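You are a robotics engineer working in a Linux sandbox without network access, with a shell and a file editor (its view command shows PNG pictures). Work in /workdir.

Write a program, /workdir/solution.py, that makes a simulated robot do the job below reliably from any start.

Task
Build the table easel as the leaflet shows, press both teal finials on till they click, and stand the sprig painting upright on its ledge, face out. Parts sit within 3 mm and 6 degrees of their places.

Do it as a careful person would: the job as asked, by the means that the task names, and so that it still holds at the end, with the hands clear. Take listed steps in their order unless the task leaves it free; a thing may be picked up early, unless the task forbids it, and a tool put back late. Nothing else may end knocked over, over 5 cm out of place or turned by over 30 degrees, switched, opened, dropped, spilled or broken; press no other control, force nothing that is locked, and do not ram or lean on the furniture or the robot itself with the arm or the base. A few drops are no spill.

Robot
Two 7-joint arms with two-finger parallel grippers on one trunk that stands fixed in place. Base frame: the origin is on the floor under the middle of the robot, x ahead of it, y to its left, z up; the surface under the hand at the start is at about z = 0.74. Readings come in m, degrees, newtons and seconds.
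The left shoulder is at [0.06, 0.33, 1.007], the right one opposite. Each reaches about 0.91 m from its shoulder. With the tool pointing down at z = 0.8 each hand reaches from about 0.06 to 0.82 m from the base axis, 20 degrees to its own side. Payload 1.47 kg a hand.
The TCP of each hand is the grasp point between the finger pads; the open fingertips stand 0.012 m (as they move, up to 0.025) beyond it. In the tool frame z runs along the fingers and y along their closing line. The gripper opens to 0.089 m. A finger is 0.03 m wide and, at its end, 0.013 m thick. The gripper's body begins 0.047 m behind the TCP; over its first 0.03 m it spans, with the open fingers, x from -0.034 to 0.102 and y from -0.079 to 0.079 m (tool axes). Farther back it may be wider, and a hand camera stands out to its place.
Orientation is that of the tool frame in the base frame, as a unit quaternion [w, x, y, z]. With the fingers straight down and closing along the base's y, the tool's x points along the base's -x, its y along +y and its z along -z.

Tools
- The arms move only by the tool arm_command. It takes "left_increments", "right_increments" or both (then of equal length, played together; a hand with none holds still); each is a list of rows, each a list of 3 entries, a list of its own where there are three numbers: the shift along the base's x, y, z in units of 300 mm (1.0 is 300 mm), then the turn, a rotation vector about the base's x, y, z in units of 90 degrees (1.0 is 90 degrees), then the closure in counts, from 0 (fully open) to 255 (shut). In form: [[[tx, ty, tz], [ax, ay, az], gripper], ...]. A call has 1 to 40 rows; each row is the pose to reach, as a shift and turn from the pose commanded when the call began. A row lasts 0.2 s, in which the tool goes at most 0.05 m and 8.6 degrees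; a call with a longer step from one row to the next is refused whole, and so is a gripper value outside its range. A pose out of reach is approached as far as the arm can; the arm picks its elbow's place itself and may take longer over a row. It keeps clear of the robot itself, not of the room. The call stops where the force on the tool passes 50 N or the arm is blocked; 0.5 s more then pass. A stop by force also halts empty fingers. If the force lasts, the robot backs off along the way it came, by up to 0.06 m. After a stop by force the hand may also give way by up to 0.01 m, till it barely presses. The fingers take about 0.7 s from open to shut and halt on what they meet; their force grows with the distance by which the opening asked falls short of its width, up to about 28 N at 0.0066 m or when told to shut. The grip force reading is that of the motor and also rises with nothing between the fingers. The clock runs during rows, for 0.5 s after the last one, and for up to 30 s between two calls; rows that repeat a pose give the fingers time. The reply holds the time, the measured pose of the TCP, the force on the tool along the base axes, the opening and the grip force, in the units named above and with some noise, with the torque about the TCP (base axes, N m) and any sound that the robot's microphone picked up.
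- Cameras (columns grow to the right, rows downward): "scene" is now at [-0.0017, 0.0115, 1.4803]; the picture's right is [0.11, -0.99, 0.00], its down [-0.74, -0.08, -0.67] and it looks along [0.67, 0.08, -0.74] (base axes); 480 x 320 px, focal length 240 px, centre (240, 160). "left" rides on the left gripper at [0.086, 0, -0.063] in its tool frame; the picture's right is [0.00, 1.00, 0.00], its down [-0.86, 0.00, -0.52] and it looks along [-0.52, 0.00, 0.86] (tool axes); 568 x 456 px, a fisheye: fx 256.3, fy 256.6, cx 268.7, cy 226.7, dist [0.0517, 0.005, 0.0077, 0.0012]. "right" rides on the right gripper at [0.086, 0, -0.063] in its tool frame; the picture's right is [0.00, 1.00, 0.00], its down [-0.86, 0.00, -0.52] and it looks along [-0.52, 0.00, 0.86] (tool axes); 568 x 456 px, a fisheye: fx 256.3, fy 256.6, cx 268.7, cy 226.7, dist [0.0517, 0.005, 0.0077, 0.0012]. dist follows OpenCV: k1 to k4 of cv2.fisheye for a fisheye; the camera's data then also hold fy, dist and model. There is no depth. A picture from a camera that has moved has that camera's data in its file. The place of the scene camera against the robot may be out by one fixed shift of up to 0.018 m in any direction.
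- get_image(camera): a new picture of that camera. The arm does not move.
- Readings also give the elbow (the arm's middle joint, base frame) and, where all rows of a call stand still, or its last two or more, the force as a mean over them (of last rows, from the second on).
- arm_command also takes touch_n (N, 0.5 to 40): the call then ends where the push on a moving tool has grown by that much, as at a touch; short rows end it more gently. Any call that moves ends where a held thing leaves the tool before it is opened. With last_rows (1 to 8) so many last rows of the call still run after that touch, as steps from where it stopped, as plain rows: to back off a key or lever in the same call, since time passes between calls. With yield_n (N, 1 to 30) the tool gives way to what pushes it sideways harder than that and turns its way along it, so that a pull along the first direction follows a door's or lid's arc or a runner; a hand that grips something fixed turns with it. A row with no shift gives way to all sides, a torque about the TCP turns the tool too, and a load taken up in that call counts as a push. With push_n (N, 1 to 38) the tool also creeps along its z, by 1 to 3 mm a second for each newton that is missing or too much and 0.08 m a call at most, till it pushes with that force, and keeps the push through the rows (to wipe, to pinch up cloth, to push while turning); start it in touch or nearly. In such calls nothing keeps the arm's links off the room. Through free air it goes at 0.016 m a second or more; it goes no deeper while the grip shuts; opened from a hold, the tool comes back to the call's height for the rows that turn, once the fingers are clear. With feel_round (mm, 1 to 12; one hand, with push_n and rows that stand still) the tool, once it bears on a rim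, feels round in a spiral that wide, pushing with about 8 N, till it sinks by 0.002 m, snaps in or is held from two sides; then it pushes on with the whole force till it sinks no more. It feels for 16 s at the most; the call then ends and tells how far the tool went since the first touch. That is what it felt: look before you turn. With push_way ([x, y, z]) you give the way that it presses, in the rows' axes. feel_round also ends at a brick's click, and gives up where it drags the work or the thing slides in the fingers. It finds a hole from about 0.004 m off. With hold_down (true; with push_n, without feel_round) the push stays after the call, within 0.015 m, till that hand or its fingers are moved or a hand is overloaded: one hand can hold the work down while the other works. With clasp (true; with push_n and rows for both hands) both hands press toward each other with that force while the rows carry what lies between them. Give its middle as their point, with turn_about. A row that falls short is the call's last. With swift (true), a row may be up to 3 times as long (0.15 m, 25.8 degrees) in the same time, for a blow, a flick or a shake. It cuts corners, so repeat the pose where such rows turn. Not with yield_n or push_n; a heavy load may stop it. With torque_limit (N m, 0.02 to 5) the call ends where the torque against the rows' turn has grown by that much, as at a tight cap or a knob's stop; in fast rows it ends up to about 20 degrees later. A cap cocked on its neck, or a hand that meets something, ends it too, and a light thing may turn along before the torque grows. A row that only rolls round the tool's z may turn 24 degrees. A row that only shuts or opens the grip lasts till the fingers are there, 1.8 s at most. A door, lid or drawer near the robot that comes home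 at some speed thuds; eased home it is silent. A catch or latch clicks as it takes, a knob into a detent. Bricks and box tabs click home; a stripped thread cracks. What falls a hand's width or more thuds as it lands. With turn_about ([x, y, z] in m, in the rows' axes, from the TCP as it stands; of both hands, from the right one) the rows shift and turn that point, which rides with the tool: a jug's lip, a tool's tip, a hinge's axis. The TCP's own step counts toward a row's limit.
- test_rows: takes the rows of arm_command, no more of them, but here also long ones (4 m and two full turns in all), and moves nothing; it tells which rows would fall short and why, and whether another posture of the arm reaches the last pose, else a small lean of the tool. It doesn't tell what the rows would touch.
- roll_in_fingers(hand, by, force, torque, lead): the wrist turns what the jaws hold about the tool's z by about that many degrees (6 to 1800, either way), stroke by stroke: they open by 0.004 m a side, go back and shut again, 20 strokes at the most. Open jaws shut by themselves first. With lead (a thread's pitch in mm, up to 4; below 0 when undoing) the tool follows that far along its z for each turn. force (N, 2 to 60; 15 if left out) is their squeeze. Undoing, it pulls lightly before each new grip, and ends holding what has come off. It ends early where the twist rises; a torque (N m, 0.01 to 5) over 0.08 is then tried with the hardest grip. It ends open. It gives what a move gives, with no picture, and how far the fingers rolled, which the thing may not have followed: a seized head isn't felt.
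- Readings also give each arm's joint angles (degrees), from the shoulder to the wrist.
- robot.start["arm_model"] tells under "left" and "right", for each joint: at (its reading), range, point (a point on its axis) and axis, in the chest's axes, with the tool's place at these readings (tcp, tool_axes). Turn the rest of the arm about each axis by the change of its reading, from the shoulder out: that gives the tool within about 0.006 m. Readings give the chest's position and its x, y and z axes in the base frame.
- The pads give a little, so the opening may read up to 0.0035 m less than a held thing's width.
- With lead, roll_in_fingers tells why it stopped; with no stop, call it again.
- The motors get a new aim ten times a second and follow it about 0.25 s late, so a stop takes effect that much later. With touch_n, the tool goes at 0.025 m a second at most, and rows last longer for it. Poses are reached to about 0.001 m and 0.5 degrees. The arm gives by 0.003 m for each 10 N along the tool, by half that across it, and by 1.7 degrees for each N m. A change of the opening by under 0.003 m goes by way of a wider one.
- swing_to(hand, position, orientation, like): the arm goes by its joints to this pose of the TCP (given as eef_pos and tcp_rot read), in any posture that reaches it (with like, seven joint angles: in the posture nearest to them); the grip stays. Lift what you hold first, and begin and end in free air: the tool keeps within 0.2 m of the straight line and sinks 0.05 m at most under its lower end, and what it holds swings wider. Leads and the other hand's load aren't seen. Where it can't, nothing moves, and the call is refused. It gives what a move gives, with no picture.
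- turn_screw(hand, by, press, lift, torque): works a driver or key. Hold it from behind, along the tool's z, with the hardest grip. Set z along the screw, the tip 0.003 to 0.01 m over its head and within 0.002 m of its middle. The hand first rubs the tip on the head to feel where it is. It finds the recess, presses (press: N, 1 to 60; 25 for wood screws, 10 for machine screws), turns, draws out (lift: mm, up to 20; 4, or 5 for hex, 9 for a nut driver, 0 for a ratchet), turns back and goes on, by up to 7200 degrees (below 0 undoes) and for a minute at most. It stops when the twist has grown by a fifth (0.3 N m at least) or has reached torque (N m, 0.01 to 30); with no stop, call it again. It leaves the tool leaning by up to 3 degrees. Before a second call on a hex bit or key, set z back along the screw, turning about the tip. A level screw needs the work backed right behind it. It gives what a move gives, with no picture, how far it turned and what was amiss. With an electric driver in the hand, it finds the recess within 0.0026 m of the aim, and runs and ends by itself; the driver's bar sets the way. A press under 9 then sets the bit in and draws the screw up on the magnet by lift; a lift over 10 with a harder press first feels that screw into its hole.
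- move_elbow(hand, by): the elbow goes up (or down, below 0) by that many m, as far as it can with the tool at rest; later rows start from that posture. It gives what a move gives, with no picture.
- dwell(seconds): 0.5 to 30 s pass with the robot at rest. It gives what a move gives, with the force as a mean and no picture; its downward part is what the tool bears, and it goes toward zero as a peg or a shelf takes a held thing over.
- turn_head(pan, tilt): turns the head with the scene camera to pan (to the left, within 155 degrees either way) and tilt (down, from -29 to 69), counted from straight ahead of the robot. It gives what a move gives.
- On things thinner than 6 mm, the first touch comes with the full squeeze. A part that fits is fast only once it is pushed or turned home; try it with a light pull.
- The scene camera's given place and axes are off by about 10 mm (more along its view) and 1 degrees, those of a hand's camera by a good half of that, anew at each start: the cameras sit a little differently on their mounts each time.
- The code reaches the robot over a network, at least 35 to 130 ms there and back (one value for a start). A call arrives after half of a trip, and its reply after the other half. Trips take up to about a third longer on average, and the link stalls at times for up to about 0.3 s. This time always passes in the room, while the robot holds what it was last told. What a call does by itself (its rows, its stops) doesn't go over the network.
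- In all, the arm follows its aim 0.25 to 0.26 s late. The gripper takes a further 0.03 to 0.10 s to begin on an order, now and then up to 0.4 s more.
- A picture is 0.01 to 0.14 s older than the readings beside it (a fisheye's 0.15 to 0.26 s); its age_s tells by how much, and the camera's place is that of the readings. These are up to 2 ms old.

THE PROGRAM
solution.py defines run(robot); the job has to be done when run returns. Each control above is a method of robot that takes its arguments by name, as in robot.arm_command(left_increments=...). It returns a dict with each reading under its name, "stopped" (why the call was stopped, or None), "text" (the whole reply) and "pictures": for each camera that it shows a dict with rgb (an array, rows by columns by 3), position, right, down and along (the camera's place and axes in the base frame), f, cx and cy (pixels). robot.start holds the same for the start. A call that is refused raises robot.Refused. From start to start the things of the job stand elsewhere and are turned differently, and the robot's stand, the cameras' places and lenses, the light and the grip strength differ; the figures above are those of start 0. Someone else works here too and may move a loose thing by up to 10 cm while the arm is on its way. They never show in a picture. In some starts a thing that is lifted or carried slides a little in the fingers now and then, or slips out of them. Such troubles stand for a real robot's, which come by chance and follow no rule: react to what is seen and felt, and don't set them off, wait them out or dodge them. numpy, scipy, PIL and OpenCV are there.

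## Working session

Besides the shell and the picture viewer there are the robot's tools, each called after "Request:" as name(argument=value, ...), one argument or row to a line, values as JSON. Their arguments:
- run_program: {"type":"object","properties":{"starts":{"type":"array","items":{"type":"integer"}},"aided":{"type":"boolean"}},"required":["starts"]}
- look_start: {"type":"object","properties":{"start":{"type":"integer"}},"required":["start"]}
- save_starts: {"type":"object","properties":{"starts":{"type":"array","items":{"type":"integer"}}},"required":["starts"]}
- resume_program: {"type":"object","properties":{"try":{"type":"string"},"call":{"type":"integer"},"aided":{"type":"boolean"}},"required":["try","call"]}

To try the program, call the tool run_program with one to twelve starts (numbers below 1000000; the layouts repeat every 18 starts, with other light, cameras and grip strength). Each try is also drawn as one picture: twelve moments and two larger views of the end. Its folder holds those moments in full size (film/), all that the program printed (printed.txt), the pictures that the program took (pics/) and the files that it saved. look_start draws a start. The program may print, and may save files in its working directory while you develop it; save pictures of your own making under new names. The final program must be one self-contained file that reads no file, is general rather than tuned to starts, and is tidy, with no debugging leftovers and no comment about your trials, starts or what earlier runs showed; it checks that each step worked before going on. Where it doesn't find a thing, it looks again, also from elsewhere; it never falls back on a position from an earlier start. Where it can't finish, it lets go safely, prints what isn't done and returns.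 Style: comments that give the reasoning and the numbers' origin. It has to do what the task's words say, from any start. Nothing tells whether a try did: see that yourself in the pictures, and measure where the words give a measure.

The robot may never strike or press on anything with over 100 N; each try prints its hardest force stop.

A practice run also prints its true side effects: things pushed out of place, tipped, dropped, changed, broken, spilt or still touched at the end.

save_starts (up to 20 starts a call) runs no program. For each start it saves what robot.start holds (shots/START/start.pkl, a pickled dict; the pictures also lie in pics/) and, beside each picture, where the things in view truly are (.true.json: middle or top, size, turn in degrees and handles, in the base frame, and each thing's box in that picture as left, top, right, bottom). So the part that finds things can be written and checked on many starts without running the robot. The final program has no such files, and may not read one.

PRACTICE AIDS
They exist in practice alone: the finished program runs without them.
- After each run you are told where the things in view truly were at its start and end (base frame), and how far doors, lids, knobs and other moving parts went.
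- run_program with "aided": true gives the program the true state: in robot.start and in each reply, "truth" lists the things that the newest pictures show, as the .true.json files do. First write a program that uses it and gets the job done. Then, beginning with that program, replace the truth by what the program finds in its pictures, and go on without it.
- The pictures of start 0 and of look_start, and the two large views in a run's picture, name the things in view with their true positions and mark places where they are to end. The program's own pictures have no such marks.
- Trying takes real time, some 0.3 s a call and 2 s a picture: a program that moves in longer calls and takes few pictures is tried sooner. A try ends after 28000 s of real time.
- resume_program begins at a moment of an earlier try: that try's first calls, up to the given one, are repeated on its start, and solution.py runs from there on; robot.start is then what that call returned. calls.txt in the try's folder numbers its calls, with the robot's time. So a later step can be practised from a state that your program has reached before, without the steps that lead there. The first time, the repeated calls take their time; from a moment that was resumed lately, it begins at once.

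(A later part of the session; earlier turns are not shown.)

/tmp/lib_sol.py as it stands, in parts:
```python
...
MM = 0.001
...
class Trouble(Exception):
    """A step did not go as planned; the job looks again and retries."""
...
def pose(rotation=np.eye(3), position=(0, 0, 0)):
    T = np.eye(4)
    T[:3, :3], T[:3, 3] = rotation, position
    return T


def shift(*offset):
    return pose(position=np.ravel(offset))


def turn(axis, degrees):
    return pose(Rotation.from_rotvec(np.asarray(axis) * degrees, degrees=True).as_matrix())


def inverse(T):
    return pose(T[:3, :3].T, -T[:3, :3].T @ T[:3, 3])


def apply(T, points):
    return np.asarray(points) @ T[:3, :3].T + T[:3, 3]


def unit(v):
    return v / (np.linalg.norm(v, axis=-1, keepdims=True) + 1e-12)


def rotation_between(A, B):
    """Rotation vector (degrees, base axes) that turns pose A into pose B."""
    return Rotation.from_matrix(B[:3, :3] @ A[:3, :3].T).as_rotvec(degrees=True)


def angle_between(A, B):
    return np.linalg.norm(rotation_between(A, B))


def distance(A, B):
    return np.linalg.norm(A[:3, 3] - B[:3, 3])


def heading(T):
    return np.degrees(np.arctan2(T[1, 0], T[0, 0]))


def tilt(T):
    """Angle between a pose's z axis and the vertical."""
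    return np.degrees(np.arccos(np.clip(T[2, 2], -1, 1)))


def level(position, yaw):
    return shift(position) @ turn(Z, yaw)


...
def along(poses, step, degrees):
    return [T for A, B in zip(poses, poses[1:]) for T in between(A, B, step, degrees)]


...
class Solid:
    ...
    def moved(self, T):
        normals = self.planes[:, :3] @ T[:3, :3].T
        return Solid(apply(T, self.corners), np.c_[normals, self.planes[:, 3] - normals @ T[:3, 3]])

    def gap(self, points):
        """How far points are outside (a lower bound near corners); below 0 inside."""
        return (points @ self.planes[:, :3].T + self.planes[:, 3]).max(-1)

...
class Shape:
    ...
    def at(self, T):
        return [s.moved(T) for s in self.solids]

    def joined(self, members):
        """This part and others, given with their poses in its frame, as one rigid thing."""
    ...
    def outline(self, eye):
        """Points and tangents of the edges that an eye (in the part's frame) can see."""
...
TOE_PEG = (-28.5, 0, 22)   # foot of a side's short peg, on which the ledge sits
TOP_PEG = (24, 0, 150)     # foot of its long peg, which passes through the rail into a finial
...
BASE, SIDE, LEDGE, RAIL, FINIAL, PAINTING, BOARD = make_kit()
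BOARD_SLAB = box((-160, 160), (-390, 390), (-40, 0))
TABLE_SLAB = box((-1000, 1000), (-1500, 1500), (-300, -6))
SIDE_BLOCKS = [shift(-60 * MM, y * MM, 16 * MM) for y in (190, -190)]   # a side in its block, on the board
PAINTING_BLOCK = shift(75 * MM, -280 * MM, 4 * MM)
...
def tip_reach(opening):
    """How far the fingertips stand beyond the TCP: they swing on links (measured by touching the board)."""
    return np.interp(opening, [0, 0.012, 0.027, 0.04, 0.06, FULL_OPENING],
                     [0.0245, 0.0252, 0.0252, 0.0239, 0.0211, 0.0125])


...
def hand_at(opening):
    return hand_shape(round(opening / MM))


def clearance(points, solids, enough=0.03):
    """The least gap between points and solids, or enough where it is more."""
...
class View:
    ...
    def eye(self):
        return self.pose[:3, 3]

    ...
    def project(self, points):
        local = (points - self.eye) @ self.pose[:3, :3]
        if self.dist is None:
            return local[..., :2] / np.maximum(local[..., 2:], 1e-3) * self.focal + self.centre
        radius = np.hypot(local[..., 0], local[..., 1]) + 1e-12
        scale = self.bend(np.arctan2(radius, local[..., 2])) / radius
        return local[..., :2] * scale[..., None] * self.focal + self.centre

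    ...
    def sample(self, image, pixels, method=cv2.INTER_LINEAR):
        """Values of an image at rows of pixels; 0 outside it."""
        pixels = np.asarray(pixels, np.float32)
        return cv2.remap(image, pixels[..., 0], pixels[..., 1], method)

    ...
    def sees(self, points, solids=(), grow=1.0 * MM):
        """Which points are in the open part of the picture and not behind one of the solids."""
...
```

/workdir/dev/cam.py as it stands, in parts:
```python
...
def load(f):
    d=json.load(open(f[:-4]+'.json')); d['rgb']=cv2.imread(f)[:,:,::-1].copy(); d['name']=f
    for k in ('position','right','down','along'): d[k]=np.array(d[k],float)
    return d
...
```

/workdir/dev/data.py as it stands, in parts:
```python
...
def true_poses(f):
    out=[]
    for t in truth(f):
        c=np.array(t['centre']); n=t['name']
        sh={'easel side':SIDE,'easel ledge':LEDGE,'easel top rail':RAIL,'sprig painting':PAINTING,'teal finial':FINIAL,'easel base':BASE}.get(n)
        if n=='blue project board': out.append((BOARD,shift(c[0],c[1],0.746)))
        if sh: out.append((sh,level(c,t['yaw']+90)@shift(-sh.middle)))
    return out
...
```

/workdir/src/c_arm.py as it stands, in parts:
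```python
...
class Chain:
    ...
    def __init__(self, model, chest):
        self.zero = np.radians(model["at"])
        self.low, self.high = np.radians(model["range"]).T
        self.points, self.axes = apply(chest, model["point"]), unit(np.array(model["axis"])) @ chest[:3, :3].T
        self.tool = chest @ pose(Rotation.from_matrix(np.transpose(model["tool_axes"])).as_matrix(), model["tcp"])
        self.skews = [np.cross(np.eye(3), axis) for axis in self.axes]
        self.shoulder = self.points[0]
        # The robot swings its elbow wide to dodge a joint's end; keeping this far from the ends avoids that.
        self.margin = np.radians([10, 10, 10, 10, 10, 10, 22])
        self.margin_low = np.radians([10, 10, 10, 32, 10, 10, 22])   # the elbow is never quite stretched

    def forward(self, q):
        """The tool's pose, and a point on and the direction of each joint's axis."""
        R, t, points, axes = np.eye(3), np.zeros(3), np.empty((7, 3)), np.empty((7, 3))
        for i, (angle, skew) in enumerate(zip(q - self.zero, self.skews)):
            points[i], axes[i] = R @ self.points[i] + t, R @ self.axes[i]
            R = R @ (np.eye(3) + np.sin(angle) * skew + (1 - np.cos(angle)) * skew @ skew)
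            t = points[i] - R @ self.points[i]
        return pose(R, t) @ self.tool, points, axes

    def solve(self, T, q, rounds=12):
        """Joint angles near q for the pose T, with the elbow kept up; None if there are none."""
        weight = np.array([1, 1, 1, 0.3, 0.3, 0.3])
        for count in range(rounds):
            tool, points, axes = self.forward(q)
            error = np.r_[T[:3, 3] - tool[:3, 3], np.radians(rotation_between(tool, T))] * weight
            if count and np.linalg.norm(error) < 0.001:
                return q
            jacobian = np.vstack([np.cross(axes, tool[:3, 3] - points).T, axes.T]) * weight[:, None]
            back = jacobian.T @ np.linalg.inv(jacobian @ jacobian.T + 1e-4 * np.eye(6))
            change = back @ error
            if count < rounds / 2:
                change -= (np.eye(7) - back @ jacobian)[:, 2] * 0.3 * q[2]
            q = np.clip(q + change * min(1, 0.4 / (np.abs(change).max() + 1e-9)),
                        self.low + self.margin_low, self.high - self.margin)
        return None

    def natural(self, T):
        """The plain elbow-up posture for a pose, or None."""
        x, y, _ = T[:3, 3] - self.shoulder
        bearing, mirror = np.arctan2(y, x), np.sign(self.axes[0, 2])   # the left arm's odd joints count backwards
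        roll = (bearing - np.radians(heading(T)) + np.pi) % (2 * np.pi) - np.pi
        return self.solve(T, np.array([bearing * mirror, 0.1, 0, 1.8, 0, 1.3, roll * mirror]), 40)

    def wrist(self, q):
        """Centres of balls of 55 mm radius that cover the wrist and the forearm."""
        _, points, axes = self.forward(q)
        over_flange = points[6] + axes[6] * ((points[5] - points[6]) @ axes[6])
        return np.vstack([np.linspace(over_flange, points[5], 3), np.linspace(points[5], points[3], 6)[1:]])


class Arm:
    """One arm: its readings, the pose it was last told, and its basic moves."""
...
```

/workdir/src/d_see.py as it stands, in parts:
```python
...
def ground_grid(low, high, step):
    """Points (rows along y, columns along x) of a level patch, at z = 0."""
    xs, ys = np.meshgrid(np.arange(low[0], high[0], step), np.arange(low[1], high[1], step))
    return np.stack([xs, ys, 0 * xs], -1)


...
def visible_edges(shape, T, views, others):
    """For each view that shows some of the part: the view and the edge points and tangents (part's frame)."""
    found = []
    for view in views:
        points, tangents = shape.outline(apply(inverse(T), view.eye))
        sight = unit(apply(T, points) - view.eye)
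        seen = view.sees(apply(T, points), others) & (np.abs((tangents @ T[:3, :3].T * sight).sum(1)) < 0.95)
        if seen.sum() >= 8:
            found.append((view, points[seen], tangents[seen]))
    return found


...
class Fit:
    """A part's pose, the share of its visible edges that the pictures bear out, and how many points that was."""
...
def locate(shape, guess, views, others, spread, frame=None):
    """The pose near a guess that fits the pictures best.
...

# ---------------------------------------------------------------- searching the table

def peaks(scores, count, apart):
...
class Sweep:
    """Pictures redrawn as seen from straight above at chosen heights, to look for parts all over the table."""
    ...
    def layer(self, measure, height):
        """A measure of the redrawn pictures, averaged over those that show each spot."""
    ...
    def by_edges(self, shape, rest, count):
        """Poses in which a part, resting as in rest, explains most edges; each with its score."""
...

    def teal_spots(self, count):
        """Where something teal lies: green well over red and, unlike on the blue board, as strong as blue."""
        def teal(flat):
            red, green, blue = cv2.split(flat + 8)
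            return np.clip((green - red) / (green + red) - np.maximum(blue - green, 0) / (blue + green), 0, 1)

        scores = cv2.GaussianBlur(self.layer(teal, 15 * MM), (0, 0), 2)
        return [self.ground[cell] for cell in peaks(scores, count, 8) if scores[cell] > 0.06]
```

```bash
cd /workdir; python3 - <<'E'
s=open('src/d_see.py').read()
s=s.replace('''    """For each view that shows some of the part: the view and the edge points and tangents (part's frame)."""
    found = []
    for view in views:
''','''    """For the nearest views that show some of a part: the view and the edge points and tangents (part's frame)."""
    found = []
    for view in sorted(views, key=lambda view: distance(view.pose, T)):
        if len(found) == 5 and shape is not BOARD:
            break
''')
s=s.replace('''# ---------------------------------------------------------------- searching the table
''','''def redness(shape, T, views, others):
    """How much redder than green a part looks (logarithm of the ratio)."""
    values = []
    for view in views:
        points = apply(T, shape.skin)
        points = points[view.sees(points, others + shape.at(T), -0.5 * MM)]
        if len(points):
            colours = view.sample(view.smooth, view.project(points)[None])[0] + 5
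            values += np.log(colours[:, 0] / colours[:, 1]).tolist()
    return np.median(values or [0])


# ---------------------------------------------------------------- searching the table
''')
s=s.replace('''    def teal_spots(self, count):''','''    def board(self):
        """The board's rough pose, from the largest blue patch, or None if no patch has the board's size."""
        def blue(flat):
            red, _, blue = cv2.split(flat + 8)
            return (blue - red) / (blue + red)

        patch = cv2.morphologyEx((self.layer(blue, 0) > 0.03).astype(np.uint8), cv2.MORPH_OPEN, np.ones((3, 3)))
        rims = cv2.findContours(patch, cv2.RETR_EXTERNAL, cv2.CHAIN_APPROX_SIMPLE)[0]
        if not rims:
            return None
        middle, size, angle = cv2.minAreaRect(max(rims, key=cv2.contourArea))
        if np.abs(np.sort(size) * self.STEP - (0.32, 0.78)).max() > 0.07:
            return None
        yaw = (angle + 90 * (size[0] > size[1]) + 90) % 180 - 90
        return level(self.ground[0, 0] + np.r_[middle, 0] * self.STEP, yaw)

    def teal_spots(self, count):''')
open('src/d_see.py','w').write(s)
E
cat > src/e_world.py <<'E'
# ---------------------------------------------------------------- what is where

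def resting(shape, rotation):
    """A part turned by rotation, with its middle over the origin and its lowest point at z = 0."""
    T = rotation @ shift(-shape.middle)
    return shift(0, 0, -apply(T, shape.corners)[:, 2].min()) @ T


# The ways in which a part can lie on a level surface, as turns from upright; the odd angles are
# those of the faces of its convex hull.
RESTS = {shape: [resting(shape, turn(axis, angle)) for axis, angle in turns] for shape, turns in {
    BASE: [(Y, 0)],
    SIDE: [(X, 90), (X, -90)],
    LEDGE: [(Y, 0), (Y, -90), (Y, 90), (Y, 155.8)],
    RAIL: [(Y, 0), (Y, 90)],
    FINIAL: [(Y, 0), (Y, 79.5), (Y, 180)],
    PAINTING: [(Y, 0), (Y, 90)]}.items()}

# Turns that leave a part looking and working the same.
SYMMETRIES = {shape: [np.eye(4)] for shape in RESTS}
SYMMETRIES[FINIAL] = [turn(Z, angle) for angle in range(0, 360, 15)]
SYMMETRIES[RAIL] += [shift(RAIL.middle) @ turn(axis, 180) @ shift(-RAIL.middle) for axis in (X, Y, Z)]

# What redness() gives for each part's colour under any of the lights; it tells the ledge from the rail.
TINTS = {BASE: (0.12, 0.42), SIDE: (0.14, 0.42), LEDGE: (0.32, 0.7), RAIL: (0.06, 0.25),
         FINIAL: (-0.9, -0.1), PAINTING: (0.02, 0.35)}

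FOUND = 0.52   # a part that is there has a support of 0.6 to 0.9, a chance match less than 0.45


def misfit(shape, T, goal):
    """By how far (m) and how much (degrees) a part is off a goal, whichever of its like ways round it is."""
    degrees = min(angle_between(T, goal @ S) for S in SYMMETRIES[shape])
    if shape is FINIAL:
        degrees = tilt(inverse(goal) @ T)
    return np.linalg.norm(apply(T, shape.middle) - apply(goal, shape.middle)), degrees


class Part:
    """A piece of the kit. It has no pose while it is lost or held; once built in, it has a step and a seat."""

    def __init__(self, shape):
        self.shape, self.name = shape, shape.name
        self.pose = self.last = None
        self.step = self.seat = None   # the seat is its pose on the base

    def lose(self):
        self.last = self.last if self.pose is None else self.pose
        self.pose = self.step = self.seat = None


class World:
    """The board and the parts, as last seen."""

    def __init__(self, board):
        self.parts = [Part(shape) for shape in (BASE, SIDE, SIDE, PAINTING, RAIL, LEDGE, FINIAL, FINIAL)]
        self.base, self.board = self.parts[0], board
        for part, T in zip(self.parts, [shift(-60 * MM, 0, 18 * MM), *SIDE_BLOCKS, PAINTING_BLOCK]):
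            part.home = T

    def slabs(self):
        return [TABLE_SLAB.moved(self.board), BOARD_SLAB.moved(self.board)]

    def solids(self, *but):
        """All that stands on the table and the board, but the given parts."""
        return BOARD.at(self.board) + [solid for part in self.parts if part.pose is not None and part not in but
                                       for solid in part.shape.at(part.pose)]

    def ground(self, points):
        """The points, let down onto the table, the board or the base."""
        points = np.array(points, float)
        points[..., 2] = self.board[2, 3] - 6 * MM
        for T, half in ((self.board, (0.16, 0.39)), (self.base.pose, (0.06, 0.08))):
            if T is not None:
                points[(np.abs(apply(inverse(T), points)[..., :2]) < half).all(-1), 2] = T[2, 3]
        return points

    def built(self):
        return [part for part in self.parts if part.seat is not None]

    def put(self, part, T):
        """Note a pose; what is built on the base moves with it."""
        part.pose = T
        if part is self.base:
            for other in self.built():
                other.pose = T @ other.seat

    def follow(self, part, views, spread=(6, 6, 0.3, 0.2, 0.2, 5)):
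        """Measure a part anew near where it was, or the whole easel for the base. False if it is not there."""
        members = self.built() if part is self.base else []
        shape = part.shape.joined([(other.shape, other.seat) for other in members])
        fit = locate(shape, part.pose, views, self.solids(part, *members), spread)
        if fit.support < FOUND:
            return False
        self.put(part, fit.pose)
        return True

    def watch(self, view, *but):
        """Give up for lost the loose parts that a picture should show well and doesn't: someone moved them."""
        for part in self.parts[1:]:
            if part.pose is not None and part.seat is None and part not in but and distance(view.pose, part.pose) < 0.33:
                fit = locate(part.shape, part.pose, [view], self.solids(part), (0.7, 0.7, 0.3, 0.2, 0.2, 0.5))
                whole = len(part.shape.outline(apply(inverse(part.pose), view.eye))[0])
                if fit.count > 0.7 * whole and fit.support < 0.35:
                    part.lose()

    def judge(self, part, guess, views, spread):
        """Fit a part near a guess; the support is marked down for a wrong colour or a place that is taken."""
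        others = self.solids(part)
        fit = locate(part.shape, guess, views, others, spread)
        low, high = TINTS[part.shape]
        tint = redness(part.shape, fit.pose, views, others)
        fit.support -= 3 * max(low - tint, tint - high, 0)
        sunk = np.min([solid.gap(apply(fit.pose, part.shape.skin)) for solid in others + self.slabs()], axis=0)
        if (sunk < -3 * MM).mean() > 0.15 or fit.count < 30:
            fit.support = 0
        return fit

    def settled(self, shape, T):
        """The pose made exactly level and set on the ground, if it is within measuring error of that."""
        for rest in RESTS[shape]:
            up = (T @ inverse(rest))[:3, 2]
            if shape is FINIAL:   # round: only the slope of its axis counts, and its y is taken level
                axis = T[:3, 2]
                if abs(tilt(T) - tilt(rest)) > 9:
                    continue
                flat = level(apply(T, shape.middle), np.degrees(np.arctan2(axis[1], axis[0])))
            elif up[2] > np.cos(np.radians(2.5)):
                flat = level(apply(T, shape.middle), heading(T @ inverse(rest)))
            else:
                continue
            flat[:3, 3] = self.ground(flat[:3, 3])
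            if abs(apply(flat @ rest, shape.middle)[2] - apply(T, shape.middle)[2]) < 2.5 * MM:
                return flat @ rest
        return T

    def guesses(self, shape, sweep):
        """Likely poses of a part anywhere in a sweep, the best first."""
        if shape is FINIAL:
            upright, lying, head_down = RESTS[FINIAL]
            ways = [upright, head_down] + [turn(Z, yaw) @ lying for yaw in range(0, 360, 45)]
            return [shift(spot) @ way for spot in sweep.teal_spots(3) for way in ways]
        scored = sorted((hit for rest in RESTS[shape] for hit in sweep.by_edges(shape, rest, 3)), key=lambda hit: -hit[0])
        poses = [T for _, T in scored[:6]]
        if shape is LEDGE:   # from above, it hardly shows on which side the lip is
            poses += [shift(apply(T, shape.middle)) @ turn(Z, 180) @ shift(-apply(T, shape.middle)) @ T for T in poses]
        return poses

    def search(self, parts, views, middle=None):
        """Look for lost parts in the pictures: at home, then all over the table or round a point."""
        centre, half = (self.board[:2, 3] - (0.05, 0), (0.26, 0.56)) if middle is None else (middle[:2], 0.2)
        sweep = Sweep(views, self.ground(ground_grid(centre - half, centre + half, Sweep.STEP)))
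        for part in parts:
            best = Fit(None)
            if hasattr(part, "home"):
                best = self.judge(part, self.board @ part.home, views, (4, 4, 0.7, 0.3, 0.3, 2))
            if best.support < FOUND + 0.05:
                spread = (4, 4, 2, 3, 3, 15 if part.shape is FINIAL else 3)
                best = max([best] + [self.judge(part, T, views, spread) for T in self.guesses(part.shape, sweep)],
                           key=lambda fit: fit.support)
            if best.support > FOUND:
                self.put(part, self.settled(part.shape, best.pose))


E
cat > src/f_plan.py <<'E'
# ---------------------------------------------------------------- grasps and ways

class Grasp:
    """The tool's pose in a part's frame, the width that it holds, and a cost for a less sure hold."""

    def __init__(self, T, width, cost):
        self.pose, self.width, self.cost = T, width, cost


def pinches(point, axis, down, width, below, leans, cost=0.0):
    """Grasps that close along axis on a point, leaning about that axis from the direction down.

    The pads' lowest corner comes to lie below the point by below; a leaning pad takes the point
    toward that corner. Sizes in mm; a pad is 30 wide.
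    """
    grasps = []
    for lean in leans:
        aside, angle = 8 * np.clip(lean / 30, -1, 1), np.radians(abs(lean))
        depth = (below - (15 - abs(aside)) * np.sin(angle)) / np.cos(angle)
        T = shift(np.array(point) * MM) @ turn(axis, lean) @ pose(np.transpose([np.cross(axis, down), axis, down]))
        T = T @ shift(aside * MM, 0, depth * MM - tip_reach(width * MM))
        grasps += [Grasp(T @ turn(Z, half), width * MM, cost + abs(lean) / 60) for half in (0, 180)]
    return grasps


LEANS = (0, 12, -12, 24, -24, 36, -36)
GRASPS = {
    # On the long peg's axis, deep enough to hold the plate and leave the peg clear of the palm.
    SIDE: pinches((24, 0, 135), Y, -Z, 12, 22, LEANS[:5]),
    # In the middle, where the hand passes between the sides, or at an end, outside them.
    LEDGE: [g for y in (0, 64, -64) for g in pinches((-3.5, y, 7.5), X, -Z, 27, 4.5, LEANS, abs(y) / 32)],
    RAIL: [g for y in (0, 24, -24) for g in pinches((0, y, 7.5), X, -Z, 24, 4.5, LEANS, abs(y) / 40)],
    FINIAL: (pinches((0, 0, 15.5), Y, -Z, 23, 10, LEANS) + pinches((0, 0, 15.5), Y, X, 23, 8, (36, 48, 60, -36, -48, -60), 1)
             + pinches((0, 0, 15.5), Y, Z, 23, 4.5, (0, 24, -24), 1)),
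    # By the top edge only, so that the rear finger stays under the rail.
    PAINTING: pinches((0, 0, 95), X, -Z, 12, 11, LEANS[:3])}


class Hold:
    """A grasp on a part at one place: the part's pose and the tool's, the opening to come and go with, the cost."""

    def __init__(self, arm, grasp, part_pose, opening=0.0, back=0.0, cost=np.inf):
        self.arm, self.grasp, self.part_pose = arm, grasp, part_pose
        self.tool, self.opening, self.back, self.cost = part_pose @ grasp.pose, opening, back, cost


class Spot:
    """A part at a pose, and how each grasp of each arm would do there."""
    STEEPEST = 62   # degrees of lean beyond which the wrist comes too near the table

    def __init__(self, world, part, T, rise=0.03):
        self.shape, self.pose, self.rise, self.known = part.shape, T, rise, {}
        self.solids, self.slabs = world.solids(part), world.slabs()

    def ways(self, arm, grasp):
        """The like ways round to take a grasp, cheapest first: the tool upright and the wrist mid-range."""
        if (arm, grasp) not in self.known:
            ways = []
            for S in SYMMETRIES[self.shape]:
                tool = self.pose @ S @ grasp.pose
                lean = 180 - tilt(tool)
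                if lean < self.STEEPEST:
                    ways.append([lean / 25 + (arm.chain.roll(tool) / 2.6) ** 4, self.pose @ S, None])
            self.known[arm, grasp] = sorted(ways, key=lambda way: way[0])
        return self.known[arm, grasp]

    def least(self, arm, grasp):
        return min([way[0] for way in self.ways(arm, grasp)], default=np.inf)

    def best(self, arm, grasp):
        best = Hold(arm, grasp, self.pose)
        for way in self.ways(arm, grasp):
            if way[0] < best.cost:
                way[2] = way[2] or self.test(arm, grasp, way[1], way[0])
                best = min(best, way[2], key=lambda hold: hold.cost)
        return best

    def test(self, arm, grasp, T, cost):
        """The hold with its cost, which is endless if the hand has no room or the arm no reach."""
        hold = Hold(arm, grasp, T)
        tool = hold.tool
        hold.back = tip_reach(grasp.width) - apply(inverse(grasp.pose), self.shape.corners)[:, 2].min() + 0.025
        if not arm.chain.near(tool) or clearance(apply(tool, hand_at(grasp.width).corners), self.slabs) < 2 * MM:
            return hold
        rooms = {}
        for opening in (grasp.width + 0.018, grasp.width + 0.009):
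            skin = hand_at(opening).skin
            rooms[opening] = clearance(apply(tool, skin), self.shape.at(T), 0.012) + 2 * MM
            for back in np.arange(0, hold.back, 0.02):
                if rooms[opening] > 2.5 * MM:
                    rooms[opening] = min(rooms[opening],
                                         clearance(apply(tool @ shift(0, 0, -back), skin), self.solids, 0.012))
        hold.opening = max(rooms, key=rooms.get)
        if rooms[hold.opening] <= 2.5 * MM:
            return hold
        q = arm.chain.natural(tool)
        for above in (tool @ shift(0, 0, -hold.back), shift(0, 0, self.rise) @ tool):
            if q is None or clearance(arm.chain.wrist(q), self.solids, 0.08) < 0.065:
                return hold
            q = arm.chain.solve(above, q)
        if q is not None:
            stretch = max(0.0, np.radians(70) - q[3])   # a nearly straight arm is less exact
            hold.cost = cost + 1.5 * stretch + (1 - min(rooms[hold.opening] / 0.01, 1)) * 2.5
        return hold


def transfer(arms, start, end):
    """The cheapest pair of holds, with one arm and one grasp, at two spots; None if there is none."""
    best, lowest = None, np.inf
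    options = [(grasp.cost + start.least(arm, grasp) + end.least(arm, grasp), arm, grasp)
               for arm in arms for grasp in GRASPS[start.shape]]
    for least, arm, grasp in sorted(options, key=lambda option: option[0]):
        if least >= lowest:
            break
        take = start.best(arm, grasp)
        if take.cost < np.inf:
            give = end.best(arm, grasp)
            if grasp.cost + take.cost + give.cost < lowest:
                best, lowest = (take, give), grasp.cost + take.cost + give.cost
    return best


def route(world, arm, goal, load=None, lowest=0.0):
    """Poses by which the tool, with a load (points in its frame), gets to a goal clear of everything.

    It rises, crosses and sinks; the lowest crossing wins, since a part that slips then falls least.
    """
    margin = 0.02   # also covers a part that slides in the fingers on the way
    points = hand_at(arm.opening).skin if load is None else np.vstack([hand_at(arm.opening).skin, load])
    solids, start, chain = world.solids() + world.slabs(), arm.aim, arm.chain

    def room(T):
        return clearance(apply(T, points), solids, margin)

    def clear(poses, need):
        q = chain.natural(poses[0], strict=False)
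        for T in along(poses, 0.012, 6):
            q = None if q is None or room(T) < need else chain.solve(T, q, strict=False)
            if q is None or clearance(chain.wrist(q), solids, 0.08) < 0.06:
                return False
        return True

    @functools.lru_cache(maxsize=None)
    def raised(which, height):
        T = (start, goal)[which]
        above = chain.within_reach(shift(0, 0, max(0.0, height - T[2, 3])) @ T) if height > T[2, 3] else T
        if above is not None and room(above) >= margin and clear([T, above], min(2.5 * MM, room(T) - 0.7 * MM)):
            return above
        return None

    floor = max(min(start[2, 3], goal[2, 3]), lowest)
    detours = [(0.0, 0.0)] + [(x, y) for x in (-0.2, -0.1, 0, 0.1) for y in (-0.14, 0, 0.14) if x or y]
    options = itertools.product(np.arange(floor, max(floor, 1.1) + 0.01, 0.02), detours)
    for height, detour in sorted(options, key=lambda option: option[0] + 0.35 * np.hypot(*option[1])):
        A, B = raised(0, height), raised(1, height)
        if A is not None and B is not None:
            middle = chain.halfway(A, B)
            middle[:2, 3] += detour
            if room(middle) >= margin and clear([A, middle, B], margin):
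                return [A, middle, B, goal]
    raise Trouble(f"the {arm.name} arm has no clear way")


E
python3 - <<'E'
s=open('/workdir/src/c_arm.py').read()
a=s.index("        # The robot swings its elbow"); b=s.index("    def forward")
s=s[:a]+'''        # Places to work at keep this far from the joints' ends, for the robot picks its elbow a little
        # differently and a straightened arm gets stuck. Ways between them may use a third of that.
        self.margins = np.radians([[10, 10, 10, 42, 10, 10, 24], [10, 10, 10, 10, 10, 10, 24]])

'''+s[b:]
s=s.replace("def solve(self, T, q, rounds=12):","def solve(self, T, q, rounds=12, strict=True):")
s=s.replace('''        weight = np.array([1, 1, 1, 0.3, 0.3, 0.3])
''','''        weight, margins = np.array([1, 1, 1, 0.3, 0.3, 0.3]), self.margins * (1 if strict else 0.67)
''').replace("self.low + self.margin_low, self.high - self.margin)","self.low + margins[0], self.high - margins[1])")
a=s.index("    def natural"); b=s.index("    def wrist")
s=s[:a]+'''    def roll(self, T):
        """How far the tool is turned from the direction in which the arm reaches out to it."""
        x, y, _ = T[:3, 3] - self.shoulder
        yaw = np.arctan2(T[1, 0] + T[0, 1], T[0, 0] - T[1, 1])
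        return (np.arctan2(y, x) - yaw + np.pi) % (2 * np.pi) - np.pi

    def near(self, T):
        """A quick test that rules out poses far out of reach: the wrist lies some 0.24 m behind the TCP."""
        return np.linalg.norm(apply(T, (0, 0, -0.24)) - self.shoulder) < 0.73

    def natural(self, T, strict=True):
        """The plain elbow-up posture for a pose, or None."""
        x, y, _ = T[:3, 3] - self.shoulder
        mirror = np.sign(self.axes[0, 2])   # the left arm's odd joints count backwards
        guess = np.array([np.arctan2(y, x) * mirror, 0.1, 0, 1.8, 0, 1.3, self.roll(T) * mirror])
        return self.solve(T, guess, 24, strict) if self.near(T) else None

    def within_reach(self, T):
        """The pose, drawn in toward the shoulder as far as need be; None if 0.2 m won't do."""
        inward = unit((self.shoulder - T[:3, 3]) * (1, 1, 0))
        return next((P for P in (shift(inward * d) @ T for d in np.arange(0, 0.21, 0.02))
                     if self.natural(P) is not None), None)

    def halfway(self, A, B):
        """The pose between two, turned the way round that the wrist can go."""
        T = pose(turn(rotation_between(A, B), 0.5)[:3, :3] @ A[:3, :3], (A[:3, 3] + B[:3, 3]) / 2)
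        if abs(self.roll(T) - (self.roll(A) + self.roll(B)) / 2) > np.pi / 2:
            T = T @ turn(Z, 180)
        return T

'''+s[b:]
s=s.replace("Ways between them may use a third of that.","Ways between them may use up a third of that.")
open('/workdir/src/c_arm.py','w').write(s)
E
cat > dev/t11.py <<'E'
from data import *
class R: pass
def world_from_start(i):
    import json
    th={}
    for f in glob.glob(f'../runs/0*_start{i}/log.pkl'):
        TP=true_poses(f); w=World([T for s,T in TP if s is BOARD][0])
        for p in w.parts:
            k=[j for j,(s,T) in enumerate(TP) if s is p.shape][0]; p.pose=TP.pop(k)[1]
        return w
LEAN=shift(-31.0*MM,0,34*MM)
STEPS=[(SIDE,shift(0,.042,0)),(SIDE,shift(0,-.042,0)),(LEDGE,shift(np.array(TOE_PEG)*MM)),(RAIL,shift(np.array(TOP_PEG)*MM)),(FINIAL,shift(.024,.042,.162)),(FINIAL,shift(.024,-.042,.162)),(PAINTING,LEAN)]
r=R(); r.start=pickle.load(open('../shots/0/start.pkl','rb')); rd=dict(r.start)
arms=[Arm(r,rd,n) for n in ('left','right')]
for i in range(18):
    w=world_from_start(i)
    if w is None: continue
    line=f'{i}:'; t0=time.time()
    for sh,rel in STEPS:
        goal=w.base.pose@rel
        p=min([p for p in w.parts if p.shape is sh and p.seat is None],key=lambda p:distance(p.pose,goal))
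        t=transfer(arms,Spot(w,p,p.pose),Spot(w,p,goal,0.045))
        if t: line+=f' {sh.name} {t[0].arm.name[0]} {t[0].cost:.1f}/{t[1].cost:.1f} lean{180-tilt(t[0].tool):.0f} |'
        else: line+=f' {sh.name} NONE |'
        p.pose=goal; p.seat=rel
    print(line,f'{time.time()-t0:.1f}s',flush=True)
E
cd dev; python3 t11.py
```

```text
0: side l 0.0/0.0 lean0 | side r 0.0/0.4 lean0 | ledge l 0.0/1.7 lean0 | rail r 0.6/0.9 lean12 | finial l 1.2/0.6 lean0 | finial l 0.9/0.5 lean0 | painting r 0.3/1.2 lean0 | 13.7s
1: side l 0.0/0.0 lean0 | side r 0.0/0.0 lean0 | ledge l 0.0/1.7 lean0 | rail l 0.7/0.0 lean0 | finial l 0.6/0.6 lean0 | finial r 1.6/1.6 lean24 | painting r 0.1/1.0 lean0 | 16.4s
2: side l 0.0/0.0 lean0 | side l 0.0/0.0 lean0 | ledge l 0.0/1.7 lean0 | rail l 0.0/0.2 lean0 | finial l 0.5/0.6 lean0 | finial l 0.8/0.5 lean0 | painting r 0.0/1.0 lean0 | 8.4s
3: side l 0.0/0.0 lean0 | side r 0.0/0.0 lean0 | ledge l 0.0/1.7 lean0 | rail l 0.1/0.0 lean0 | finial r 1.6/0.5 lean0 | finial r 0.7/0.6 lean0 | painting r 0.1/1.0 lean0 | 7.6s
4: side l 0.0/0.0 lean0 | side r 0.0/0.0 lean0 | ledge NONE | rail l 0.0/0.0 lean0 | finial l 0.5/0.5 lean0 | finial r 0.5/0.5 lean0 | painting r 0.1/1.0 lean0 | 3.0s
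5: side l 0.0/0.0 lean0 | side r 0.0/0.0 lean0 | ledge l 0.0/1.7 lean0 | rail r 0.0/0.0 lean0 | finial r 1.7/0.5 lean0 | finial l 0.7/0.5 lean0 | painting r 0.1/1.0 lean0 | 6.2s
6: side l 0.0/0.0 lean0 | side r 0.0/0.0 lean0 | ledge l 1.0/1.7 lean0 | rail r 1.0/0.0 lean0 | finial l 0.5/0.6 lean0 | finial l 0.5/0.5 lean0 | painting r 0.1/1.0 lean0 | 3.5s
7: side l 0.0/0.0 lean0 | side l 0.0/0.0 lean0 | ledge l 0.0/1.9 lean0 | rail NONE | finial l 0.5/0.6 lean0 | finial l 0.5/0.6 lean0 | painting r 0.1/1.2 lean0 | 4.5s
9: side l 0.0/0.0 lean0 | side r 0.0/0.0 lean0 | ledge l 0.5/1.7 lean0 | rail l 2.0/1.2 lean24 | finial r 0.5/0.5 lean0 | finial r 0.5/0.5 lean0 | painting r 0.1/1.0 lean0 | 4.7s
11: side l 0.0/0.0 lean0 | side r 0.0/0.0 lean0 | ledge l 0.0/1.7 lean0 | rail l 0.1/0.0 lean0 | finial l 0.6/0.6 lean0 | finial r 1.6/0.5 lean0 | painting r 0.1/1.0 lean0 | 10.8s
12: side l 0.0/0.0 lean0 | side r 0.0/0.0 lean0 | ledge l 0.1/1.7 lean0 | rail r 0.0/0.0 lean0 | finial l 0.5/0.5 lean0 | finial r 1.3/1.3 lean12 | painting r 0.1/1.0 lean0 | 7.2s
13: side l 0.0/0.0 lean0 | side r 0.0/0.0 lean0 | ledge l 0.0/1.7 lean0 | rail r 1.6/0.2 lean0 | finial l 1.8/0.6 lean0 | finial l 0.5/0.5 lean0 | painting r 0.1/1.0 lean0 | 12.4s
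14: side l 0.0/0.0 lean0 | side r 0.0/0.0 lean0 | ledge l 0.0/1.7 lean0 | rail l 0.9/0.2 lean0 | finial l 1.8/0.5 lean0 | finial r 0.5/0.5 lean0 | painting r 0.1/1.0 lean0 | 7.2s
15: side l 0.0/0.0 lean0 | side l 0.0/0.0 lean0 | ledge l 0.3/1.7 lean0 | rail r 0.0/0.4 lean0 | finial l 0.5/0.6 lean0 | finial l 0.5/0.5 lean0 | painting r 0.0/1.0 lean0 | 4.3s
```

```bash
cd /workdir; python3 - <<'E'
s=open('src/f_plan.py').read()
a=s.index("        rooms = {}\n"); b=s.index("        q = arm.chain.natural(tool)")
s=s[:a]+'''        costs = {}
        for opening, narrowness in ((grasp.width + 0.018, 0), (grasp.width + 0.008, 0.5)):
            skin = hand_at(opening).skin
            room = 0.01 if clearance(apply(tool, skin), self.shape.at(T), 0.01) > 2 * MM else 0
            for back in np.arange(0, hold.back, 0.02):
                if room > 2.5 * MM:
                    room = min(room, clearance(apply(tool @ shift(0, 0, -back), skin), self.solids, 0.01))
            if room > 2.5 * MM:
                costs[opening] = narrowness + 2.5 * (1 - room / 0.01)
        if not costs:
            return hold
        hold.opening = min(costs, key=costs.get)
'''+s[b:]
s=s.replace("hold.cost = cost + 1.5 * stretch + (1 - min(rooms[hold.opening] / 0.01, 1)) * 2.5","hold.cost = cost + costs[hold.opening] + 1.5 * stretch")
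s=s.replace("for y in (0, 24, -24) for g in pinches((0, y, 7.5), X, -Z, 24, 4.5, LEANS, abs(y) / 40)","for y in (0, 24, -24, 48, -48) for g in pinches((0, y, 7.5), X, -Z, 24, 4.5, LEANS, abs(y) / 30)")
open('src/f_plan.py','w').write(s)
E
cd dev; cat > t12.py <<'E'
exec(open('t11.py').read().split('for i in range(18)')[0])
w=world_from_start(4); p=[p for p in w.parts if p.shape is LEDGE][0]
sp=Spot(w,p,p.pose); a=arms[0]
for g in GRASPS[LEDGE][:2]:
    T=p.pose@g.pose; print(T[:3,3]*1000,a.chain.roll(T),sp.least(a,g),sp.best(a,g).cost,a.chain.natural(T),clearance(apply(T,hand_at(g.width).corners),sp.slabs))
E
python3 t12.py
```

```text
[312.  273.  767.7] 1.3658877110860992 0.07616695590328221 inf None -0.0034999999999999476
[312.  273.  767.7] -1.7757049425036937 0.2175653963117067 inf None -0.0034999999999999476
```

```bash
cd /workdir; ls -la . src dev; wc -l src/*; cat dev/build.sh
```

```text
.:
total 76
drwxr-xr-x  8 agent agent  4096 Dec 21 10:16 .
drwxr-xr-x 22 root  root   4096 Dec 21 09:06 ..
drwxr-xr-x  2 agent agent  4096 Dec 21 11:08 dev
drwxr-xr-x  2 agent agent  4096 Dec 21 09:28 pics
drwxr-xr-x 32 agent agent  4096 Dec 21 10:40 runs
drwxr-xr-x 20 agent agent  4096 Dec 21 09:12 shots
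-rw-r--r--  1 agent agent 38352 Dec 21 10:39 solution.py
drwxr-xr-x  2 agent agent  4096 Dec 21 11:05 src
drwxr-xr-x  3 agent agent  4096 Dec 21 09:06 start0

dev:
total 120
drwxr-xr-x 2 agent agent 4096 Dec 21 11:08 .
drwxr-xr-x 8 agent agent 4096 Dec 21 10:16 ..
-rw-r--r-- 1 agent agent 1487 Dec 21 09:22 ba.py
-rwxr-xr-x 1 agent agent   57 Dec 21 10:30 build.sh
-rw-r--r-- 1 agent agent 4138 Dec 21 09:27 calib.py
-rw-r--r-- 1 agent agent 2051 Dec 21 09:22 cam.py
-rw-r--r-- 1 agent agent 2400 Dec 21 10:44 data.py
-rw-r--r-- 1 agent agent 1012 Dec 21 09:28 grid.py
-rw-r--r-- 1 agent agent 1447 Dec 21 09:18 kin.py
-rw-r--r-- 1 agent agent 3423 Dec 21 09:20 lib0.py
-rw-r--r-- 1 agent agent 2659 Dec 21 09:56 lib1.py
-rw-r--r-- 1 agent agent  726 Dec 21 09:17 mont.py
-rw-r--r-- 1 agent agent 6776 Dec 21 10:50 mounts.pkl
-rw-r--r-- 1 agent agent  586 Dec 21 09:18 t1.py
-rw-r--r-- 1 agent agent 1182 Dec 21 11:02 t10.py
-rw-r--r-- 1 agent agent 1271 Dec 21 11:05 t11.py
-rw-r--r-- 1 agent agent  349 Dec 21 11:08 t12.py
-rw-r--r-- 1 agent agent 1305 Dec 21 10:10 t2.py
-rw-r--r-- 1 agent agent 1607 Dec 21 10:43 t3.py
-rw-r--r-- 1 agent agent  935 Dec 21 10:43 t4.py
-rw-r--r-- 1 agent agent  777 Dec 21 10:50 t5.py
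-rw-r--r-- 1 agent agent 1863 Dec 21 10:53 t6.py
-rw-r--r-- 1 agent agent  770 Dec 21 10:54 t7.py
-rw-r--r-- 1 agent agent 1857 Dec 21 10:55 t8.py
-rw-r--r-- 1 agent agent 1040 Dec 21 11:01 t9.py
-rw-r--r-- 1 agent agent  784 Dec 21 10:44 t_cal.py
-rw-r--r-- 1 agent agent 1775 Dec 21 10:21 z_collect.py
-rw-r--r-- 1 agent agent 1638 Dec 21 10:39 z_t1.py

src:
total 76
drwxr-xr-x 2 agent agent  4096 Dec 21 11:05 .
drwxr-xr-x 8 agent agent  4096 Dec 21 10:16 ..
-rw-r--r-- 1 agent agent 13848 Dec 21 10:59 a_geom.py
-rw-r--r-- 1 agent agent  5611 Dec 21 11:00 b_view.py
-rw-r--r-- 1 agent agent  9106 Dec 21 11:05 c_arm.py
-rw-r--r-- 1 agent agent 15907 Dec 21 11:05 d_see.py
-rw-r--r-- 1 agent agent  8128 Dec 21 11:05 e_world.py
-rw-r--r-- 1 agent agent  8052 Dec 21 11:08 f_plan.py
  322 src/a_geom.py
  121 src/b_view.py
  178 src/c_arm.py
  288 src/d_see.py
  164 src/e_world.py
  164 src/f_plan.py
 1237 total
#!/bin/bash
cd /workdir; cat src/*.py "$@" > solution.py
```

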